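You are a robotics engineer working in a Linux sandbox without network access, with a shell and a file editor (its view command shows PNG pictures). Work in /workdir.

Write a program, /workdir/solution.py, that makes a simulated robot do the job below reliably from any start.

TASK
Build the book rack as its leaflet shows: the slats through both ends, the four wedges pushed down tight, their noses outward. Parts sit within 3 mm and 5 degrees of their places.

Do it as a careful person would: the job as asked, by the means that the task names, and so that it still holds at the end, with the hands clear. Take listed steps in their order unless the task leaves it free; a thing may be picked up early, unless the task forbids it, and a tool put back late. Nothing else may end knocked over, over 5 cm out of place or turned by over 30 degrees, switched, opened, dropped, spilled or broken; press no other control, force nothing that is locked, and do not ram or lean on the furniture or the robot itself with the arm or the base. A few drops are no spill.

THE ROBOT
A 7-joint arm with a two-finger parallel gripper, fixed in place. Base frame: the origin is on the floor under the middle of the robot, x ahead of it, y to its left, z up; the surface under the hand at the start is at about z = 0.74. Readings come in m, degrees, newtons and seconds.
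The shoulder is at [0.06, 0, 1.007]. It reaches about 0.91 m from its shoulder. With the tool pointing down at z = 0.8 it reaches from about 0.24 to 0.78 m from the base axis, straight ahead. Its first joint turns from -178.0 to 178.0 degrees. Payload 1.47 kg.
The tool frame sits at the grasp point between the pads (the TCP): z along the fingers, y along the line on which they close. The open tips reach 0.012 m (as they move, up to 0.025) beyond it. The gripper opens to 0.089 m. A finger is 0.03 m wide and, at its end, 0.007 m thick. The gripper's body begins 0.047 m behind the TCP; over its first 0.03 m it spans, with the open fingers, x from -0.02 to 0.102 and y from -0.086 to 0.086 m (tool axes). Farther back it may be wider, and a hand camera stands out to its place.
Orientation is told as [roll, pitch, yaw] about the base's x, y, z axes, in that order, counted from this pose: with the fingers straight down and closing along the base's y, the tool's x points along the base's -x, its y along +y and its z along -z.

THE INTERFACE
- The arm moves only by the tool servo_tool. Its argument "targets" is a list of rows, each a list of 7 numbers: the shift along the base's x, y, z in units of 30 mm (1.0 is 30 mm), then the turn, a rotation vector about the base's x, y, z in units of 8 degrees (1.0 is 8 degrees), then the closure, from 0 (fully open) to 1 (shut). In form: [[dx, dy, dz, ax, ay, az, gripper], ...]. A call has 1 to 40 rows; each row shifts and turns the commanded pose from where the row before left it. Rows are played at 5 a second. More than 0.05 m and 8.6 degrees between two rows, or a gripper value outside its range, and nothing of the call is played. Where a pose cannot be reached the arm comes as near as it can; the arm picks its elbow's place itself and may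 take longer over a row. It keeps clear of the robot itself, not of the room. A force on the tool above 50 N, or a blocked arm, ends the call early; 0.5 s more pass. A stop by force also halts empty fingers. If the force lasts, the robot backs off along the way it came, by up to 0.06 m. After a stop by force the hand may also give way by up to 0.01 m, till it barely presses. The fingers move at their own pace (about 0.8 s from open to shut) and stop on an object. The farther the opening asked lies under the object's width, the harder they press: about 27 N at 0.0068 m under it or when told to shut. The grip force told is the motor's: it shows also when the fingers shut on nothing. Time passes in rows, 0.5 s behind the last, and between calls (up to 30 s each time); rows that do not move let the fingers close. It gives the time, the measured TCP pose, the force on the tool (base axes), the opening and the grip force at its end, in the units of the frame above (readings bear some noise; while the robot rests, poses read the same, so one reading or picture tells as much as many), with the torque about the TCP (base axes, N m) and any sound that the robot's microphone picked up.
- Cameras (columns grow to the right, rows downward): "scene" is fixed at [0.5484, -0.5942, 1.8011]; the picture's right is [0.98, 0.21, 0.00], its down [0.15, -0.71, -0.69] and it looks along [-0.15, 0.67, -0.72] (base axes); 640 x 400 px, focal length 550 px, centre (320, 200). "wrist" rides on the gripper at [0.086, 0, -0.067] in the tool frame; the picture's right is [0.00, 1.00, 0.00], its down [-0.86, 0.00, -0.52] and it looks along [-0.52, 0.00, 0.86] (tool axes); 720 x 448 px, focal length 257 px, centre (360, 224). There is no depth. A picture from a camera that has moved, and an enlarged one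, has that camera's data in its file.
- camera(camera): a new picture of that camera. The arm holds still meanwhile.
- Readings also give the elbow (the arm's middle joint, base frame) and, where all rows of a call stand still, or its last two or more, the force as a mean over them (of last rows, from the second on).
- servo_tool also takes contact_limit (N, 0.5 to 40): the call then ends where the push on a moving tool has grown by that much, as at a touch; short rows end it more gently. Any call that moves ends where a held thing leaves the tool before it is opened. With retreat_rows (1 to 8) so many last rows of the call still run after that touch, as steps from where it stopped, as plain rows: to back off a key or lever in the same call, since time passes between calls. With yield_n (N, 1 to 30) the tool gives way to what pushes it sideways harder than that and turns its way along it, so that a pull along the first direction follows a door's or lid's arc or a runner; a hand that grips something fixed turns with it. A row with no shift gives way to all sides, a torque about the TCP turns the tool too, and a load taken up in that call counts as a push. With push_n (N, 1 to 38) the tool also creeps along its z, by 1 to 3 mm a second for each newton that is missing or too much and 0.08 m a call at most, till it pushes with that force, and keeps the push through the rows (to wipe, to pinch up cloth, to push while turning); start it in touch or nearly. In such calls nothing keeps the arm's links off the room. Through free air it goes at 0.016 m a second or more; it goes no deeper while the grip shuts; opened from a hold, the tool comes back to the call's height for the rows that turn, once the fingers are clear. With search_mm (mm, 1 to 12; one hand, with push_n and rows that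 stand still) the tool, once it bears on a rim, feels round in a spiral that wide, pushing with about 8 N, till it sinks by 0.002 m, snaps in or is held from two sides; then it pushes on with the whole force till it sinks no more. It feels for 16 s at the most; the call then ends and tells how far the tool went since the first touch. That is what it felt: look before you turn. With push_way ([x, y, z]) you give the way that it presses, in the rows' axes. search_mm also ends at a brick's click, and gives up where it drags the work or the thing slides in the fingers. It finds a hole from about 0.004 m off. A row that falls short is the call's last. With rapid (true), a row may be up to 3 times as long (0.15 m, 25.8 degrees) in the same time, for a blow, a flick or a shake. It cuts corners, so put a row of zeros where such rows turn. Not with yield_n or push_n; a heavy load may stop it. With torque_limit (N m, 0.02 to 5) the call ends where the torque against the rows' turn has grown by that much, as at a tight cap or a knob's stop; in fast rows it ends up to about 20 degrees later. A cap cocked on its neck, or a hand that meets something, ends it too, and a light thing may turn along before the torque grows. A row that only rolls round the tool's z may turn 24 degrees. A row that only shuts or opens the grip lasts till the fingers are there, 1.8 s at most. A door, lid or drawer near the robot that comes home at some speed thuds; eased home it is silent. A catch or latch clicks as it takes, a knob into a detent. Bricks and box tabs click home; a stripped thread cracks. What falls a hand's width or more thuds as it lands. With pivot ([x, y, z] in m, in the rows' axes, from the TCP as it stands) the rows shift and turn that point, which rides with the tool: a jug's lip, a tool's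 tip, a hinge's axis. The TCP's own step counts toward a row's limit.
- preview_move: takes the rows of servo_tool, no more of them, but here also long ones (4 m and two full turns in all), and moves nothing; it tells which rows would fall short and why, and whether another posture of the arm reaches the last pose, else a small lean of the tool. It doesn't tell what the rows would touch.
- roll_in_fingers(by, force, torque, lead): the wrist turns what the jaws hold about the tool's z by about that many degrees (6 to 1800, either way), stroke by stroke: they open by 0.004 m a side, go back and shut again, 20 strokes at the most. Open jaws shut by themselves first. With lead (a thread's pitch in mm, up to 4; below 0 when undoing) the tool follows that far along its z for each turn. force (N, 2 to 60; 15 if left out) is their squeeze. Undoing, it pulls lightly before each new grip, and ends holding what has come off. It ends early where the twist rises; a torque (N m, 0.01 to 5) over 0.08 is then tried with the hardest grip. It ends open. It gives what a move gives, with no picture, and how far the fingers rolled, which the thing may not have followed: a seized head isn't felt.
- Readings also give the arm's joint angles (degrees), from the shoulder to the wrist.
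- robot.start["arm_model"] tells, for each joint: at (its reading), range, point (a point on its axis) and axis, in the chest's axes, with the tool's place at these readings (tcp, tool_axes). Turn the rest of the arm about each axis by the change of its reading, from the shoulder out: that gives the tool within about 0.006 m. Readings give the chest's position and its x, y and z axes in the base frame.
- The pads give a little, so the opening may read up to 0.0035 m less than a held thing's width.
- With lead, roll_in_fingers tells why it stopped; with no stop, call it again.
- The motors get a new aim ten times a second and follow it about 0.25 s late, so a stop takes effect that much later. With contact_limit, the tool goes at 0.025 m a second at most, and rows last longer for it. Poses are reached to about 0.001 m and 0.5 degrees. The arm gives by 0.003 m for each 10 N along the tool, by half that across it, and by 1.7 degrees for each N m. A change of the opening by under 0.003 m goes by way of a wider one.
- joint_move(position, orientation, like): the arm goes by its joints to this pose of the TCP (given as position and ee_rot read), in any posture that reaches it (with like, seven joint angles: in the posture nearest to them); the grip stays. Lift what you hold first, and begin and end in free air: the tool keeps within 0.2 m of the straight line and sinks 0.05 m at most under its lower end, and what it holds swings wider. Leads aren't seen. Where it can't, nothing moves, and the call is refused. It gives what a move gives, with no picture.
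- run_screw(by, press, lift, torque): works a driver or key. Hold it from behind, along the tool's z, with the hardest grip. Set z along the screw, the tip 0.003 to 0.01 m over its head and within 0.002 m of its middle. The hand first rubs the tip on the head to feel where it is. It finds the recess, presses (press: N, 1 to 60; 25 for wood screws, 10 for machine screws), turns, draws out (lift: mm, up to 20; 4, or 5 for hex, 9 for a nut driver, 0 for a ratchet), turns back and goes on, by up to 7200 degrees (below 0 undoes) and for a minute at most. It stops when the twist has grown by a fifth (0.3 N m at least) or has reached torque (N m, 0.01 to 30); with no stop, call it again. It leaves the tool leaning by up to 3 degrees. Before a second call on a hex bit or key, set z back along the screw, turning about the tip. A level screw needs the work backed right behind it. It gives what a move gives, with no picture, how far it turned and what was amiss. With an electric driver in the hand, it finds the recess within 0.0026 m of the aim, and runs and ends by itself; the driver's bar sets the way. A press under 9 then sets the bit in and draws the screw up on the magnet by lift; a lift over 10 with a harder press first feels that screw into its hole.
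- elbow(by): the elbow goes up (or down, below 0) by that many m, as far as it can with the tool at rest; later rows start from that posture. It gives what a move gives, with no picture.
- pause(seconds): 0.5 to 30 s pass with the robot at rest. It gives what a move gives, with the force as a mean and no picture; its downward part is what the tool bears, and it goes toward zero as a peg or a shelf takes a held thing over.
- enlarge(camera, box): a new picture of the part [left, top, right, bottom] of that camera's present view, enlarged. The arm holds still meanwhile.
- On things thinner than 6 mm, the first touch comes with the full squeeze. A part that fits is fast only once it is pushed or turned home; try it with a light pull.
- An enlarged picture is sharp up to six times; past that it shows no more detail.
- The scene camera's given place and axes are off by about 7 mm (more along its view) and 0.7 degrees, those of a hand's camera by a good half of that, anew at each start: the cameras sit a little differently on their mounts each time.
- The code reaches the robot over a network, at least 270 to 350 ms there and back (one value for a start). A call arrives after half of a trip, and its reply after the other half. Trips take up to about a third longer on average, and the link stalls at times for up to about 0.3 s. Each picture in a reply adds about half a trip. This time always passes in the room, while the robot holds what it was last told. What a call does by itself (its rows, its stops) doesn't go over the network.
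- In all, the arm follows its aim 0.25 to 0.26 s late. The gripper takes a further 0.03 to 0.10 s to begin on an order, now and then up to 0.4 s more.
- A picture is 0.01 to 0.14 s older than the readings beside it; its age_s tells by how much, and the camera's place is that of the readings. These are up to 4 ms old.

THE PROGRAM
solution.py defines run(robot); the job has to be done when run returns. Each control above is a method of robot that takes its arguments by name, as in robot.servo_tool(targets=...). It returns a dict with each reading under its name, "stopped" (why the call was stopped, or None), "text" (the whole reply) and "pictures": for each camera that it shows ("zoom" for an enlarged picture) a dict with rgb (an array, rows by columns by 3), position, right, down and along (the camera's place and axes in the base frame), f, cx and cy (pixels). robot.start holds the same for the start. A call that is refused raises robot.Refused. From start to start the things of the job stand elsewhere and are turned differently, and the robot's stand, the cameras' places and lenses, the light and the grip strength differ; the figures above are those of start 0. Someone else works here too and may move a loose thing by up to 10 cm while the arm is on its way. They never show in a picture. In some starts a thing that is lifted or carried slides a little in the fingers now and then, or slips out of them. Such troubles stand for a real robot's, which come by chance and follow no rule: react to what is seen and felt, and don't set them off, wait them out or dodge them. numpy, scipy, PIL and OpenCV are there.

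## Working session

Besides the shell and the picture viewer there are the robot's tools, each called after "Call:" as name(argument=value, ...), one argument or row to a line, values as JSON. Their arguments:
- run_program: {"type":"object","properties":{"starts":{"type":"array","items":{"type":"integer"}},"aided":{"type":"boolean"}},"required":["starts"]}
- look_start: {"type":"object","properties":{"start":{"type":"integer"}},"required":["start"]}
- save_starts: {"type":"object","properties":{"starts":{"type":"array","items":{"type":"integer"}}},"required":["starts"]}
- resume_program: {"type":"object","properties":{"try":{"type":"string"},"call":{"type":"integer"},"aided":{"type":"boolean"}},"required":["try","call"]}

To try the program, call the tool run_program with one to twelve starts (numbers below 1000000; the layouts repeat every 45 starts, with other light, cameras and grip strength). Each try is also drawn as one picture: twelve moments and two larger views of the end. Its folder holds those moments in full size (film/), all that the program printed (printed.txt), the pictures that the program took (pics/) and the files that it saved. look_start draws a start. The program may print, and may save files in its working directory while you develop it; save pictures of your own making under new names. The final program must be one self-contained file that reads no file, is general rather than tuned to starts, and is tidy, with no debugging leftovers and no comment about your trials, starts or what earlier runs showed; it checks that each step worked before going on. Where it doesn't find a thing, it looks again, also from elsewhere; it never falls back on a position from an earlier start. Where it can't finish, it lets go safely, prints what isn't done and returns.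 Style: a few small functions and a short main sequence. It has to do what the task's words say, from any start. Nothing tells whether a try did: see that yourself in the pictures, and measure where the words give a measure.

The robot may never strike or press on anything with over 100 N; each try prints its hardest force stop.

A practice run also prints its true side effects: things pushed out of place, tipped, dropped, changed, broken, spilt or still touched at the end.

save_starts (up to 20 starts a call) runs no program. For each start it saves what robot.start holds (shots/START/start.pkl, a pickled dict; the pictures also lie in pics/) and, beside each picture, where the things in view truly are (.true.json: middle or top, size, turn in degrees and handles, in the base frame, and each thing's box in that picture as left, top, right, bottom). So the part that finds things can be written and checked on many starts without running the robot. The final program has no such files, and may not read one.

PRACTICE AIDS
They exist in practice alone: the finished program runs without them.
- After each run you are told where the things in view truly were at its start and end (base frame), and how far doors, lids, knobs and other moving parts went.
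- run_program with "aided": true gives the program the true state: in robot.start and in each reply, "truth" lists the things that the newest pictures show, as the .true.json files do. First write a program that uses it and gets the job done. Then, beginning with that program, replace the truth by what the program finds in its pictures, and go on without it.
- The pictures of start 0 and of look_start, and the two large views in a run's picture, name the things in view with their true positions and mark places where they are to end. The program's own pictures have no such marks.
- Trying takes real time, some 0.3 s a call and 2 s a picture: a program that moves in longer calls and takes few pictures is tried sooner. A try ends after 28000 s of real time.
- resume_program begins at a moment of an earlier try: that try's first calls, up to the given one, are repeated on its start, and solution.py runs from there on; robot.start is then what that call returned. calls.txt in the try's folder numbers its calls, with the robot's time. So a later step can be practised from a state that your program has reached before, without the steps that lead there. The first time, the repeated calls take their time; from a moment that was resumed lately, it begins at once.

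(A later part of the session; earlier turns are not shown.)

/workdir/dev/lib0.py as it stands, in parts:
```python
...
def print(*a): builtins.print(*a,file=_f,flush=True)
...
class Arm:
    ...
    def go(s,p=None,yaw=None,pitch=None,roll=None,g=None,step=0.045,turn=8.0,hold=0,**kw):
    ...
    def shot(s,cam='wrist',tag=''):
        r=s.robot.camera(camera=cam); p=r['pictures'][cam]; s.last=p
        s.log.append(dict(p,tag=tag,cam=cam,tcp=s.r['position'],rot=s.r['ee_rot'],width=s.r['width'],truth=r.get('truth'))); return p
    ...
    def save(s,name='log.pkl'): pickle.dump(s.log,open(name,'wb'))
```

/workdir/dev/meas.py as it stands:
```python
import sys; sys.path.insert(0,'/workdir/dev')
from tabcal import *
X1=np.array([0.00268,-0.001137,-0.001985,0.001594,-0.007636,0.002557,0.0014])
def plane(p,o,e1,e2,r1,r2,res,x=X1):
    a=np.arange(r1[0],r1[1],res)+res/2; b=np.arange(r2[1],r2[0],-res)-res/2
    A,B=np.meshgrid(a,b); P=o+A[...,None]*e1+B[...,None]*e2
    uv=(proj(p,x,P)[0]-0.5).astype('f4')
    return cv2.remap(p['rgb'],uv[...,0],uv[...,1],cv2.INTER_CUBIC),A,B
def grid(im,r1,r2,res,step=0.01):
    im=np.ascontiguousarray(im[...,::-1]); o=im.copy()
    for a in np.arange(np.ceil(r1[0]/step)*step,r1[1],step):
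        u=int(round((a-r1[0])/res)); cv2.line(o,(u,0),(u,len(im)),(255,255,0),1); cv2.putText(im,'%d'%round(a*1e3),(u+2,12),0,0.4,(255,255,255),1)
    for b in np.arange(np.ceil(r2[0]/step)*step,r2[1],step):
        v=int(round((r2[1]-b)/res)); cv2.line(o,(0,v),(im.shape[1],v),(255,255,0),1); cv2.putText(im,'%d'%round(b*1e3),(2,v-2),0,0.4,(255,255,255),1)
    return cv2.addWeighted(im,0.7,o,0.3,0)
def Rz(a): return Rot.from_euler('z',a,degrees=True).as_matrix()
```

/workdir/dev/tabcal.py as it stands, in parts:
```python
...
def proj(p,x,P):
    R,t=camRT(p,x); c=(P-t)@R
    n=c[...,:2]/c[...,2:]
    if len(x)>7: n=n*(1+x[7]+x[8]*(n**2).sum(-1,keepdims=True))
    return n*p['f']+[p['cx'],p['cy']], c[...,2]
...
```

View /tmp/m.png

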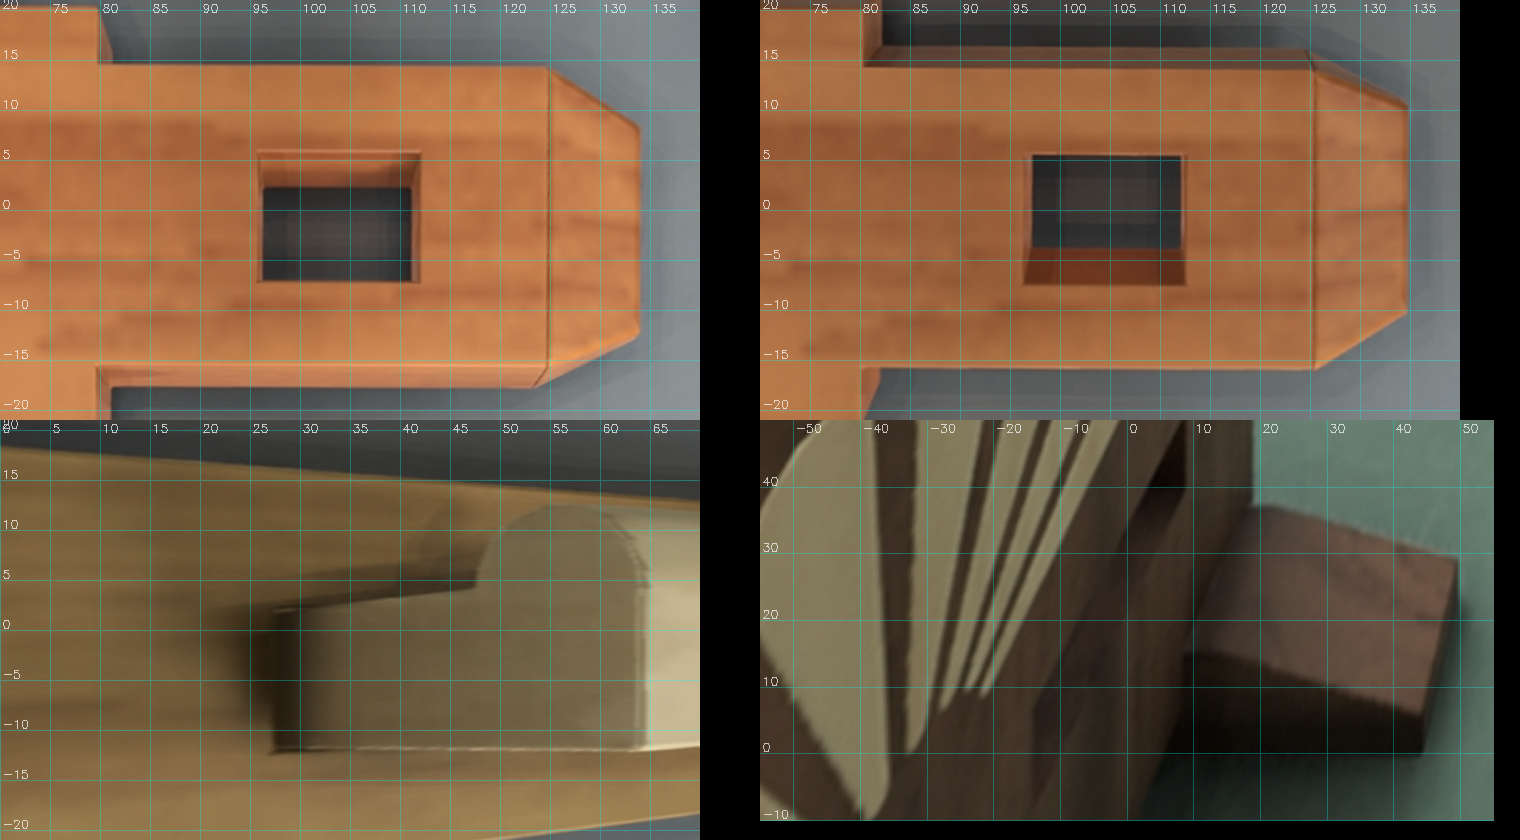

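```bash
cd /workdir
cat > solution.py <<'EOF'
import sys,os
sys.path.insert(0,'/workdir/dev')
from lib0 import *
def run(robot):
    a=Arm(robot)
    a.go([a.p[0],a.p[1],1.09])
    for az,r in ((13,0.53),(45,0.44),(77,0.53)):
        a.go([r*np.cos(np.radians(az)),r*np.sin(np.radians(az)),1.09],-135,22,0,hold=1)
        a.shot(tag='survey')
    a.save()
EOF
```

```text
(no output)
```

Call:
run_program(
  starts=[0,6,12,13,14,17],
  aided=true,
)

```text
start 0: the program ran to its end; ended at 12 s after 7 calls; force stops 0; side effects: none; picture: runs/009_start0/film.png
truly, at the start (base frame, m): rack end middle [0.343, 0.425, 0.802], turned 143.0 degrees; rack end middle [0.633, 0.235, 0.807], turned 41.0 degrees; slat middle [0.137, 0.558, 0.767], turned 55.0 degrees; slat middle [0.205, 0.51, 0.767], turned 55.0 degrees; wedge middle [0.565, 0.005, 0.782], turned -51.0 degrees; wedge middle [0.608, 0.04, 0.782], turned -51.0 degrees; wedge middle [0.651, 0.075, 0.782], turned -51.0 degrees; wedge middle [0.694, 0.109, 0.782], turned -51.0 degrees; slat board middle [0.171, 0.534, 0.75], turned -35.0 degrees
truly, at the end (base frame, m): rack end middle [0.343, 0.425, 0.802], turned 143.0 degrees; rack end middle [0.633, 0.235, 0.807], turned 41.0 degrees; slat middle [0.137, 0.558, 0.767], turned 55.0 degrees; slat middle [0.205, 0.51, 0.767], turned 55.0 degrees; wedge middle [0.565, 0.005, 0.782], turned -51.0 degrees; wedge middle [0.608, 0.04, 0.782], turned -51.0 degrees; wedge middle [0.651, 0.075, 0.782], turned -51.0 degrees; wedge middle [0.694, 0.109, 0.782], turned -51.0 degrees; slat board middle [0.171, 0.534, 0.75], turned -35.0 degrees; duster middle [-0.045, 0.661, 0.758], its own corners [[-0.045, 0.749, 0.741], [0.067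, 0.693, 0.753], [-0.091, 0.529, 0.741], [-0.149, 0.707, 0.741]], 34% lying open; orange t-shirt middle [0.116, 0.79, 0.783], its own corners (two of the hem, then the upper outer ends) [[0.189, 0.731, 0.744], [0.097, 0.786, 0.742], [0.263, 0.825, 0.752], [0.115, 0.698, 0.741]], the middle of its top edge [0.062, 0.892, 0.744], 12% lying open

start 6: the program ran to its end; ended at 12 s after 7 calls; force stops 0; side effects: none; picture: runs/009_start6/film.png
truly, at the start (base frame, m): rack end middle [0.188, 0.514, 0.802], turned 100.0 degrees; rack end middle [0.34, 0.422, 0.802], turned 123.0 degrees; slat middle [0.077, 0.749, 0.767], turned 46.0 degrees; slat middle [0.286, 0.688, 0.752], turned 127.0 degrees; wedge middle [0.523, 0.2, 0.782], turned -57.0 degrees; wedge middle [0.569, 0.23, 0.782], turned -57.0 degrees; wedge middle [0.615, 0.26, 0.782], turned -57.0 degrees; wedge middle [0.661, 0.29, 0.782], turned -57.0 degrees; wedge board middle [0.57, 0.311, 0.759], turned -57.0 degrees
truly, at the end (base frame, m): rack end middle [0.188, 0.514, 0.802], turned 100.0 degrees; rack end middle [0.34, 0.422, 0.802], turned 123.0 degrees; slat middle [0.077, 0.749, 0.767], turned 46.0 degrees; slat middle [0.286, 0.688, 0.752], turned 127.0 degrees; wedge middle [0.523, 0.2, 0.782], turned -57.0 degrees; wedge middle [0.569, 0.23, 0.782], turned -57.0 degrees; wedge middle [0.615, 0.26, 0.782], turned -57.0 degrees; wedge middle [0.661, 0.29, 0.782], turned -57.0 degrees; slat board middle [0.107, 0.72, 0.75], turned -44.0 degrees

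start 12: the program ran to its end; ended at 13 s after 7 calls; force stops 0; side effects: none; picture: runs/009_start12/film.png
truly, at the start (base frame, m): rack end middle [0.332, 0.421, 0.802], turned 170.0 degrees; rack end middle [0.454, 0.219, 0.811], turned 129.0 degrees; slat middle [0.104, 0.626, 0.767], turned 24.0 degrees; slat middle [0.091, 0.388, 0.751], turned 134.0 degrees; wedge middle [0.482, 0.067, 0.782], turned -50.0 degrees; wedge middle [0.525, 0.102, 0.782], turned -50.0 degrees; wedge middle [0.567, 0.137, 0.782], turned -50.0 degrees; wedge middle [0.609, 0.172, 0.782], turned -50.0 degrees; wedge board middle [0.516, 0.183, 0.759], turned -50.0 degrees
truly, at the end (base frame, m): rack end middle [0.332, 0.421, 0.802], turned 170.0 degrees; rack end middle [0.454, 0.219, 0.811], turned 129.0 degrees; slat middle [0.104, 0.626, 0.767], turned 24.0 degrees; slat middle [0.091, 0.388, 0.751], turned 134.0 degrees; wedge middle [0.482, 0.067, 0.782], turned -50.0 degrees; slat board middle [0.121, 0.588, 0.75], turned -66.0 degrees

start 13: the program ran to its end; ended at 12 s after 7 calls; force stops 0; side effects: none; picture: runs/009_start13/film.png
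truly, at the start (base frame, m): rack end middle [0.324, 0.29, 0.802], turned 50.0 degrees; rack end middle [0.551, 0.197, 0.807], turned -147.0 degrees; slat middle [0.241, 0.528, 0.755], turned 143.0 degrees; slat middle [0.37, 0.559, 0.752], turned 134.0 degrees; wedge middle [0.648, 0.018, 0.782], turned -35.0 degrees; wedge middle [0.68, 0.063, 0.782], turned -35.0 degrees; wedge middle [0.712, 0.108, 0.782], turned -35.0 degrees; wedge middle [0.743, 0.153, 0.782], turned -35.0 degrees; wedge board middle [0.651, 0.139, 0.759], turned -35.0 degrees
truly, at the end (base frame, m): rack end middle [0.324, 0.29, 0.802], turned 50.0 degrees; rack end middle [0.551, 0.197, 0.807], turned -147.0 degrees; slat middle [0.241, 0.528, 0.755], turned 143.0 degrees; slat middle [0.37, 0.559, 0.752], turned 134.0 degrees; wedge middle [0.648, 0.018, 0.782], turned -35.0 degrees; wedge middle [0.68, 0.063, 0.782], turned -35.0 degrees; wedge middle [0.712, 0.108, 0.782], turned -35.0 degrees; wedge middle [0.743, 0.153, 0.782], turned -35.0 degrees; slat board middle [0.183, 0.553, 0.75], turned -37.0 degrees; duster middle [-0.009, 0.696, 0.758], its own corners [[-0.01, 0.784, 0.741], [0.102, 0.729, 0.753], [-0.055, 0.564, 0.741], [-0.114, 0.742, 0.741]], 34% lying open; orange t-shirt middle [0.152, 0.826, 0.783], its own corners (two of the hem, then the upper outer ends) [[0.224, 0.766, 0.744], [0.133, 0.821, 0.742], [0.299, 0.86, 0.752], [0.15, 0.733, 0.741]], the middle of its top edge [0.097, 0.927, 0.744], 12% lying open

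start 14: the program ran to its end; ended at 12 s after 7 calls; force stops 0; side effects: none; picture: runs/009_start14/film.png
truly, at the start (base frame, m): rack end middle [0.299, 0.319, 0.802], turned -46.0 degrees; rack end middle [0.41, 0.223, 0.802], turned 53.0 degrees; slat middle [0.219, 0.488, 0.746], turned -131.0 degrees; slat middle [0.156, 0.555, 0.767], turned 43.0 degrees; wedge middle [0.568, 0.033, 0.782], turned -49.0 degrees; wedge middle [0.61, 0.069, 0.782], turned -49.0 degrees; wedge middle [0.651, 0.105, 0.782], turned -49.0 degrees; wedge middle [0.693, 0.141, 0.782], turned -49.0 degrees; slat board middle [0.128, 0.586, 0.75], turned -47.0 degrees
truly, at the end (base frame, m): rack end middle [0.299, 0.319, 0.802], turned -46.0 degrees; rack end middle [0.41, 0.223, 0.802], turned 53.0 degrees; slat middle [0.219, 0.488, 0.746], turned -131.0 degrees; slat middle [0.156, 0.555, 0.767], turned 43.0 degrees; wedge middle [0.568, 0.033, 0.782], turned -49.0 degrees; wedge middle [0.61, 0.069, 0.782], turned -49.0 degrees; wedge middle [0.651, 0.105, 0.782], turned -49.0 degrees; wedge middle [0.693, 0.141, 0.782], turned -49.0 degrees; slat board middle [0.128, 0.586, 0.75], turned -47.0 degrees; duster middle [-0.08, 0.696, 0.758], its own corners [[-0.081, 0.784, 0.741], [0.032, 0.729, 0.753], [-0.126, 0.564, 0.741], [-0.185, 0.742, 0.741]], 34% lying open; orange t-shirt middle [0.081, 0.826, 0.783], its own corners (two of the hem, then the upper outer ends) [[0.154, 0.766, 0.744], [0.062, 0.821, 0.742], [0.228, 0.86, 0.752], [0.08, 0.733, 0.741]], the middle of its top edge [0.026, 0.927, 0.744], 12% lying open

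start 17: the program ran to its end; ended at 12 s after 7 calls; force stops 0; side effects: none; picture: runs/009_start17/film.png
truly, at the start (base frame, m): rack end middle [0.377, 0.424, 0.802], turned 123.0 degrees; rack end middle [0.404, 0.219, 0.811], turned -133.0 degrees; slat middle [0.066, 0.594, 0.767], turned 71.0 degrees; slat middle [0.146, 0.567, 0.767], turned 71.0 degrees; wedge middle [0.443, 0.095, 0.782], turned -51.0 degrees; wedge middle [0.486, 0.13, 0.782], turned -51.0 degrees; wedge middle [0.528, 0.164, 0.782], turned -51.0 degrees; wedge middle [0.571, 0.199, 0.782], turned -51.0 degrees; slat board middle [0.106, 0.58, 0.75], turned -19.0 degrees
truly, at the end (base frame, m): rack end middle [0.377, 0.424, 0.802], turned 123.0 degrees; rack end middle [0.404, 0.219, 0.811], turned -133.0 degrees; slat middle [0.066, 0.594, 0.767], turned 71.0 degrees; slat middle [0.146, 0.567, 0.767], turned 71.0 degrees; wedge middle [0.443, 0.095, 0.782], turned -51.0 degrees; wedge middle [0.486, 0.13, 0.782], turned -51.0 degrees; wedge middle [0.528, 0.164, 0.782], turned -51.0 degrees; wedge middle [0.571, 0.199, 0.782], turned -51.0 degrees; slat board middle [0.106, 0.58, 0.75], turned -19.0 degrees
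```

```bash
cd /workdir; cut -c1-210 runs/*_start13/log.txt; python3 - <<EOF
import pickle,cv2,numpy as np,glob
ims=[]
for s in (6,12,17):
    L=pickle.load(open(sorted(glob.glob(f'runs/*_start{s}/log.pkl'))[-1],'rb'))
    ims+=[cv2.resize(p['rgb'][...,::-1],None,fx=0.7,fy=0.7,interpolation=cv2.INTER_AREA) for p in L]
cv2.imwrite('/tmp/m.png',np.vstack([np.hstack(ims[i*3:i*3+3]) for i in range(3)]))
EOF
```

```text
go [ 0.4107 -0.0533  1.09  ] [0. 0. 0.] err mm [-1.4  0.8  0. ] deg [ 0.  -0.2  0. ] F [-0.4, 0.4, -0.2] w 0.0891 0.2 q [70.8, -50.1, -48.8, 117.3, -35.8, 98.8, -151.7] None []
go [0.5164 0.1192 1.09  ] [   0   22 -135] err mm [0.9 0.6 0.4] deg [0.2  0.2  0.01] F [0.1, 0.9, -1.6] w 0.0891 0.1 q [55.3, -20.9, -39.2, 119.4, -2.8, 57.7, -28.1] None []
go [0.3111 0.3111 1.09  ] [   0   22 -135] err mm [-0.4  0.4  0.1] deg [ 0.13  0.13 -0.03] F [0.8, -0.6, 0.3] w 0.0891 0.0 q [57.7, -32.7, -4.1, 133.8, -6.3, 57.1, 11.3] None []
go [0.1192 0.5164 1.09  ] [   0   22 -135] err mm [-0.7  0.8 -1.4] deg [0.13 0.13 0.07] F [0.0, -0.5, -0.1] w 0.0891 0.1 q [63.8, -5.5, 24.4, 108.5, -14.3, 60.9, 48.7] None []
```

View /tmp/m.png

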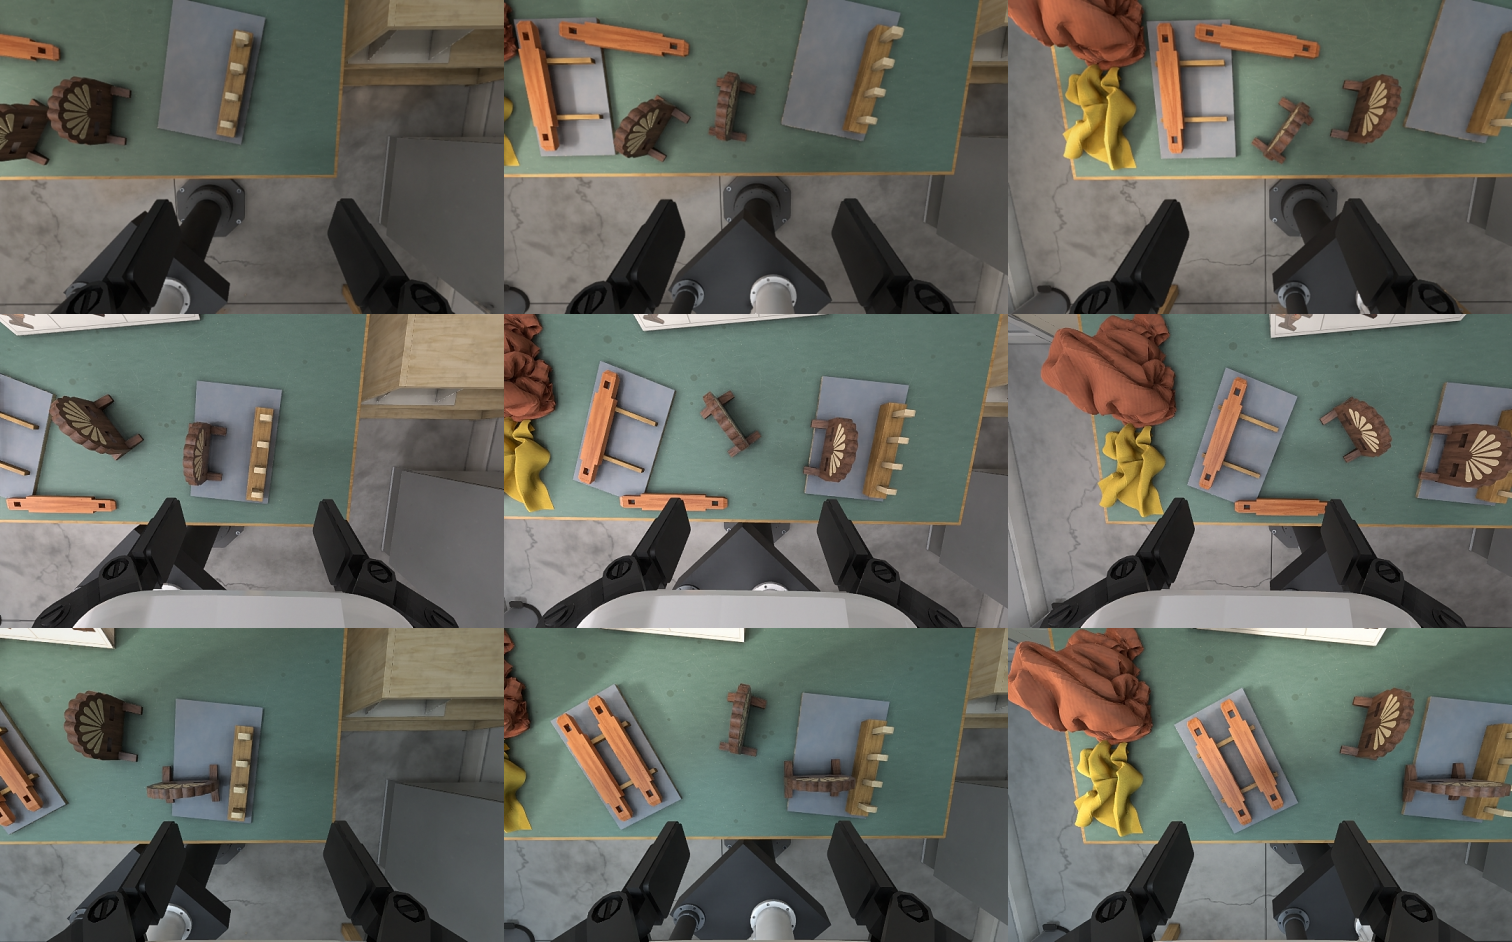

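```bash
cd /workdir; cat > /tmp/a.py <<'EOF'
import sys; sys.path.insert(0,'/workdir/dev')
from meas import *
import glob,json
print([pickle.load(open(f'shots/{s}/start.pkl','rb'))['pictures']['wrist']['f'] for s in range(20)])
def chroma(c): l=np.log(np.asarray(c,float)+4); return np.array([l[...,0]-l[...,1],l[...,1]-l[...,2],l.mean(-1)]).T
for s in (0,6,12,13,14,17):
    L=pickle.load(open(sorted(glob.glob(f'runs/*_start{s}/log.pkl'))[-1],'rb'))
    out={}
    for p in L:
        px=p['rgb'].reshape(-1,3); c=chroma(px); g=np.median(c[(c[:,0]<-0.12)&(c[:,1]>0.0)],0)
        out.setdefault('table',[]).append(g)
        for t in p['truth']:
            if 'size' not in t: continue
            c=np.array(t['centre']); R=Rz(t['yaw']); P=c.copy()
            if t['name'] in('slat','wedge'): P[2]=t['foot_top_z'][1]-0.001
            elif t['name']=='rack end': P[2]+=0.055
            elif t['name']=='wedge board': P=c+R@[-0.05,0.11,-0.01]
            else: continue
            u,v=proj(p,np.zeros(7),P)[0].astype(int)
            if 5<u<715 and 5<v<270: out.setdefault(t['name'],[]).append(chroma(p['rgb'][v-1:v+2,u-1:u+2].mean((0,1)))-g)
    print(s,{k:np.median(v,0).round(2).tolist() for k,v in out.items()})
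# finger silhouettes, back-projected on the plane x=+0.015 of the tool
L=pickle.load(open('runs/006_start1/log.pkl','rb'))
ims=[]
for i in (12,15,17):
    p=L[i]; R=Rot.from_euler('xyz',p['rot'],degrees=True).as_matrix()@np.diag([-1.,1,-1]); o=np.array(p['tcp'])
    if i==12: print(R.T@(p['position']-o), R.T@np.array([p['right'],p['down'],p['along']]).T)
    r1,r2,res=(-0.005,0.09),(-0.05,0.045),1.7e-4
    im=plane(p,o+0.015*R[:,0],R[:,1],R[:,2],r1,r2,res)[0]
    ims.append(grid((255*(im/255)**0.5).astype('u1'),r1,r2,res))
cv2.imwrite('/tmp/m.png',np.hstack(ims))
EOF
python3 /tmp/a.py
```

```text
[257.4, 257.4, 257.4, 257.4, 257.4, 257.4, 257.4, 257.4, 257.4, 257.4, 257.4, 257.4, 257.4, 257.4, 257.4, 257.4, 257.4, 257.4, 257.4, 257.4]
0 {'table': [-0.16, 0.09, 4.57], 'rack end': [0.45, 0.03, -0.09], 'slat': [0.51, 0.24, 0.56], 'wedge': [0.26, 0.08, 0.41], 'wedge board': [0.3, 0.09, 0.18]}
6 {'table': [-0.15, 0.13, 4.51], 'rack end': [0.46, 0.07, -0.38], 'wedge': [0.25, 0.09, 0.55], 'wedge board': [0.13, -0.16, 0.24], 'slat': [0.65, 0.36, 0.31]}
12 {'table': [-0.19, 0.08, 4.74], 'rack end': [0.51, 0.08, -0.32], 'wedge': [0.3, 0.12, 0.48], 'wedge board': [0.15, -0.14, 0.23], 'slat': [0.61, 0.25, 0.29]}
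13 {'table': [-0.21, 0.07, 4.73], 'rack end': [0.47, 0.07, -0.36], 'slat': [0.65, 0.33, 0.1], 'wedge': [0.29, 0.1, 0.39], 'wedge board': [0.14, -0.15, 0.19]}
14 {'table': [-0.24, 0.14, 4.62], 'rack end': [0.48, 0.09, -0.51], 'slat': [0.6, 0.24, 0.25], 'wedge': [0.29, 0.11, 0.38], 'wedge board': [0.14, -0.16, 0.25]}
17 {'table': [-0.2, 0.1, 4.68], 'rack end': [0.43, 0.04, -0.32], 'wedge': [0.25, 0.08, 0.47], 'wedge board': [0.13, -0.16, 0.19], 'slat': [0.6, 0.24, 0.3]}
[ 8.65497849e-02 -6.32072321e-05 -6.83232079e-02] [[-7.04625325e-04 -8.56140669e-01 -5.16811014e-01]
 [ 9.99995827e-01 -2.19954248e-04 -1.14858364e-03]
 [ 9.16202024e-04 -5.16714715e-01  8.56100179e-01]]
```

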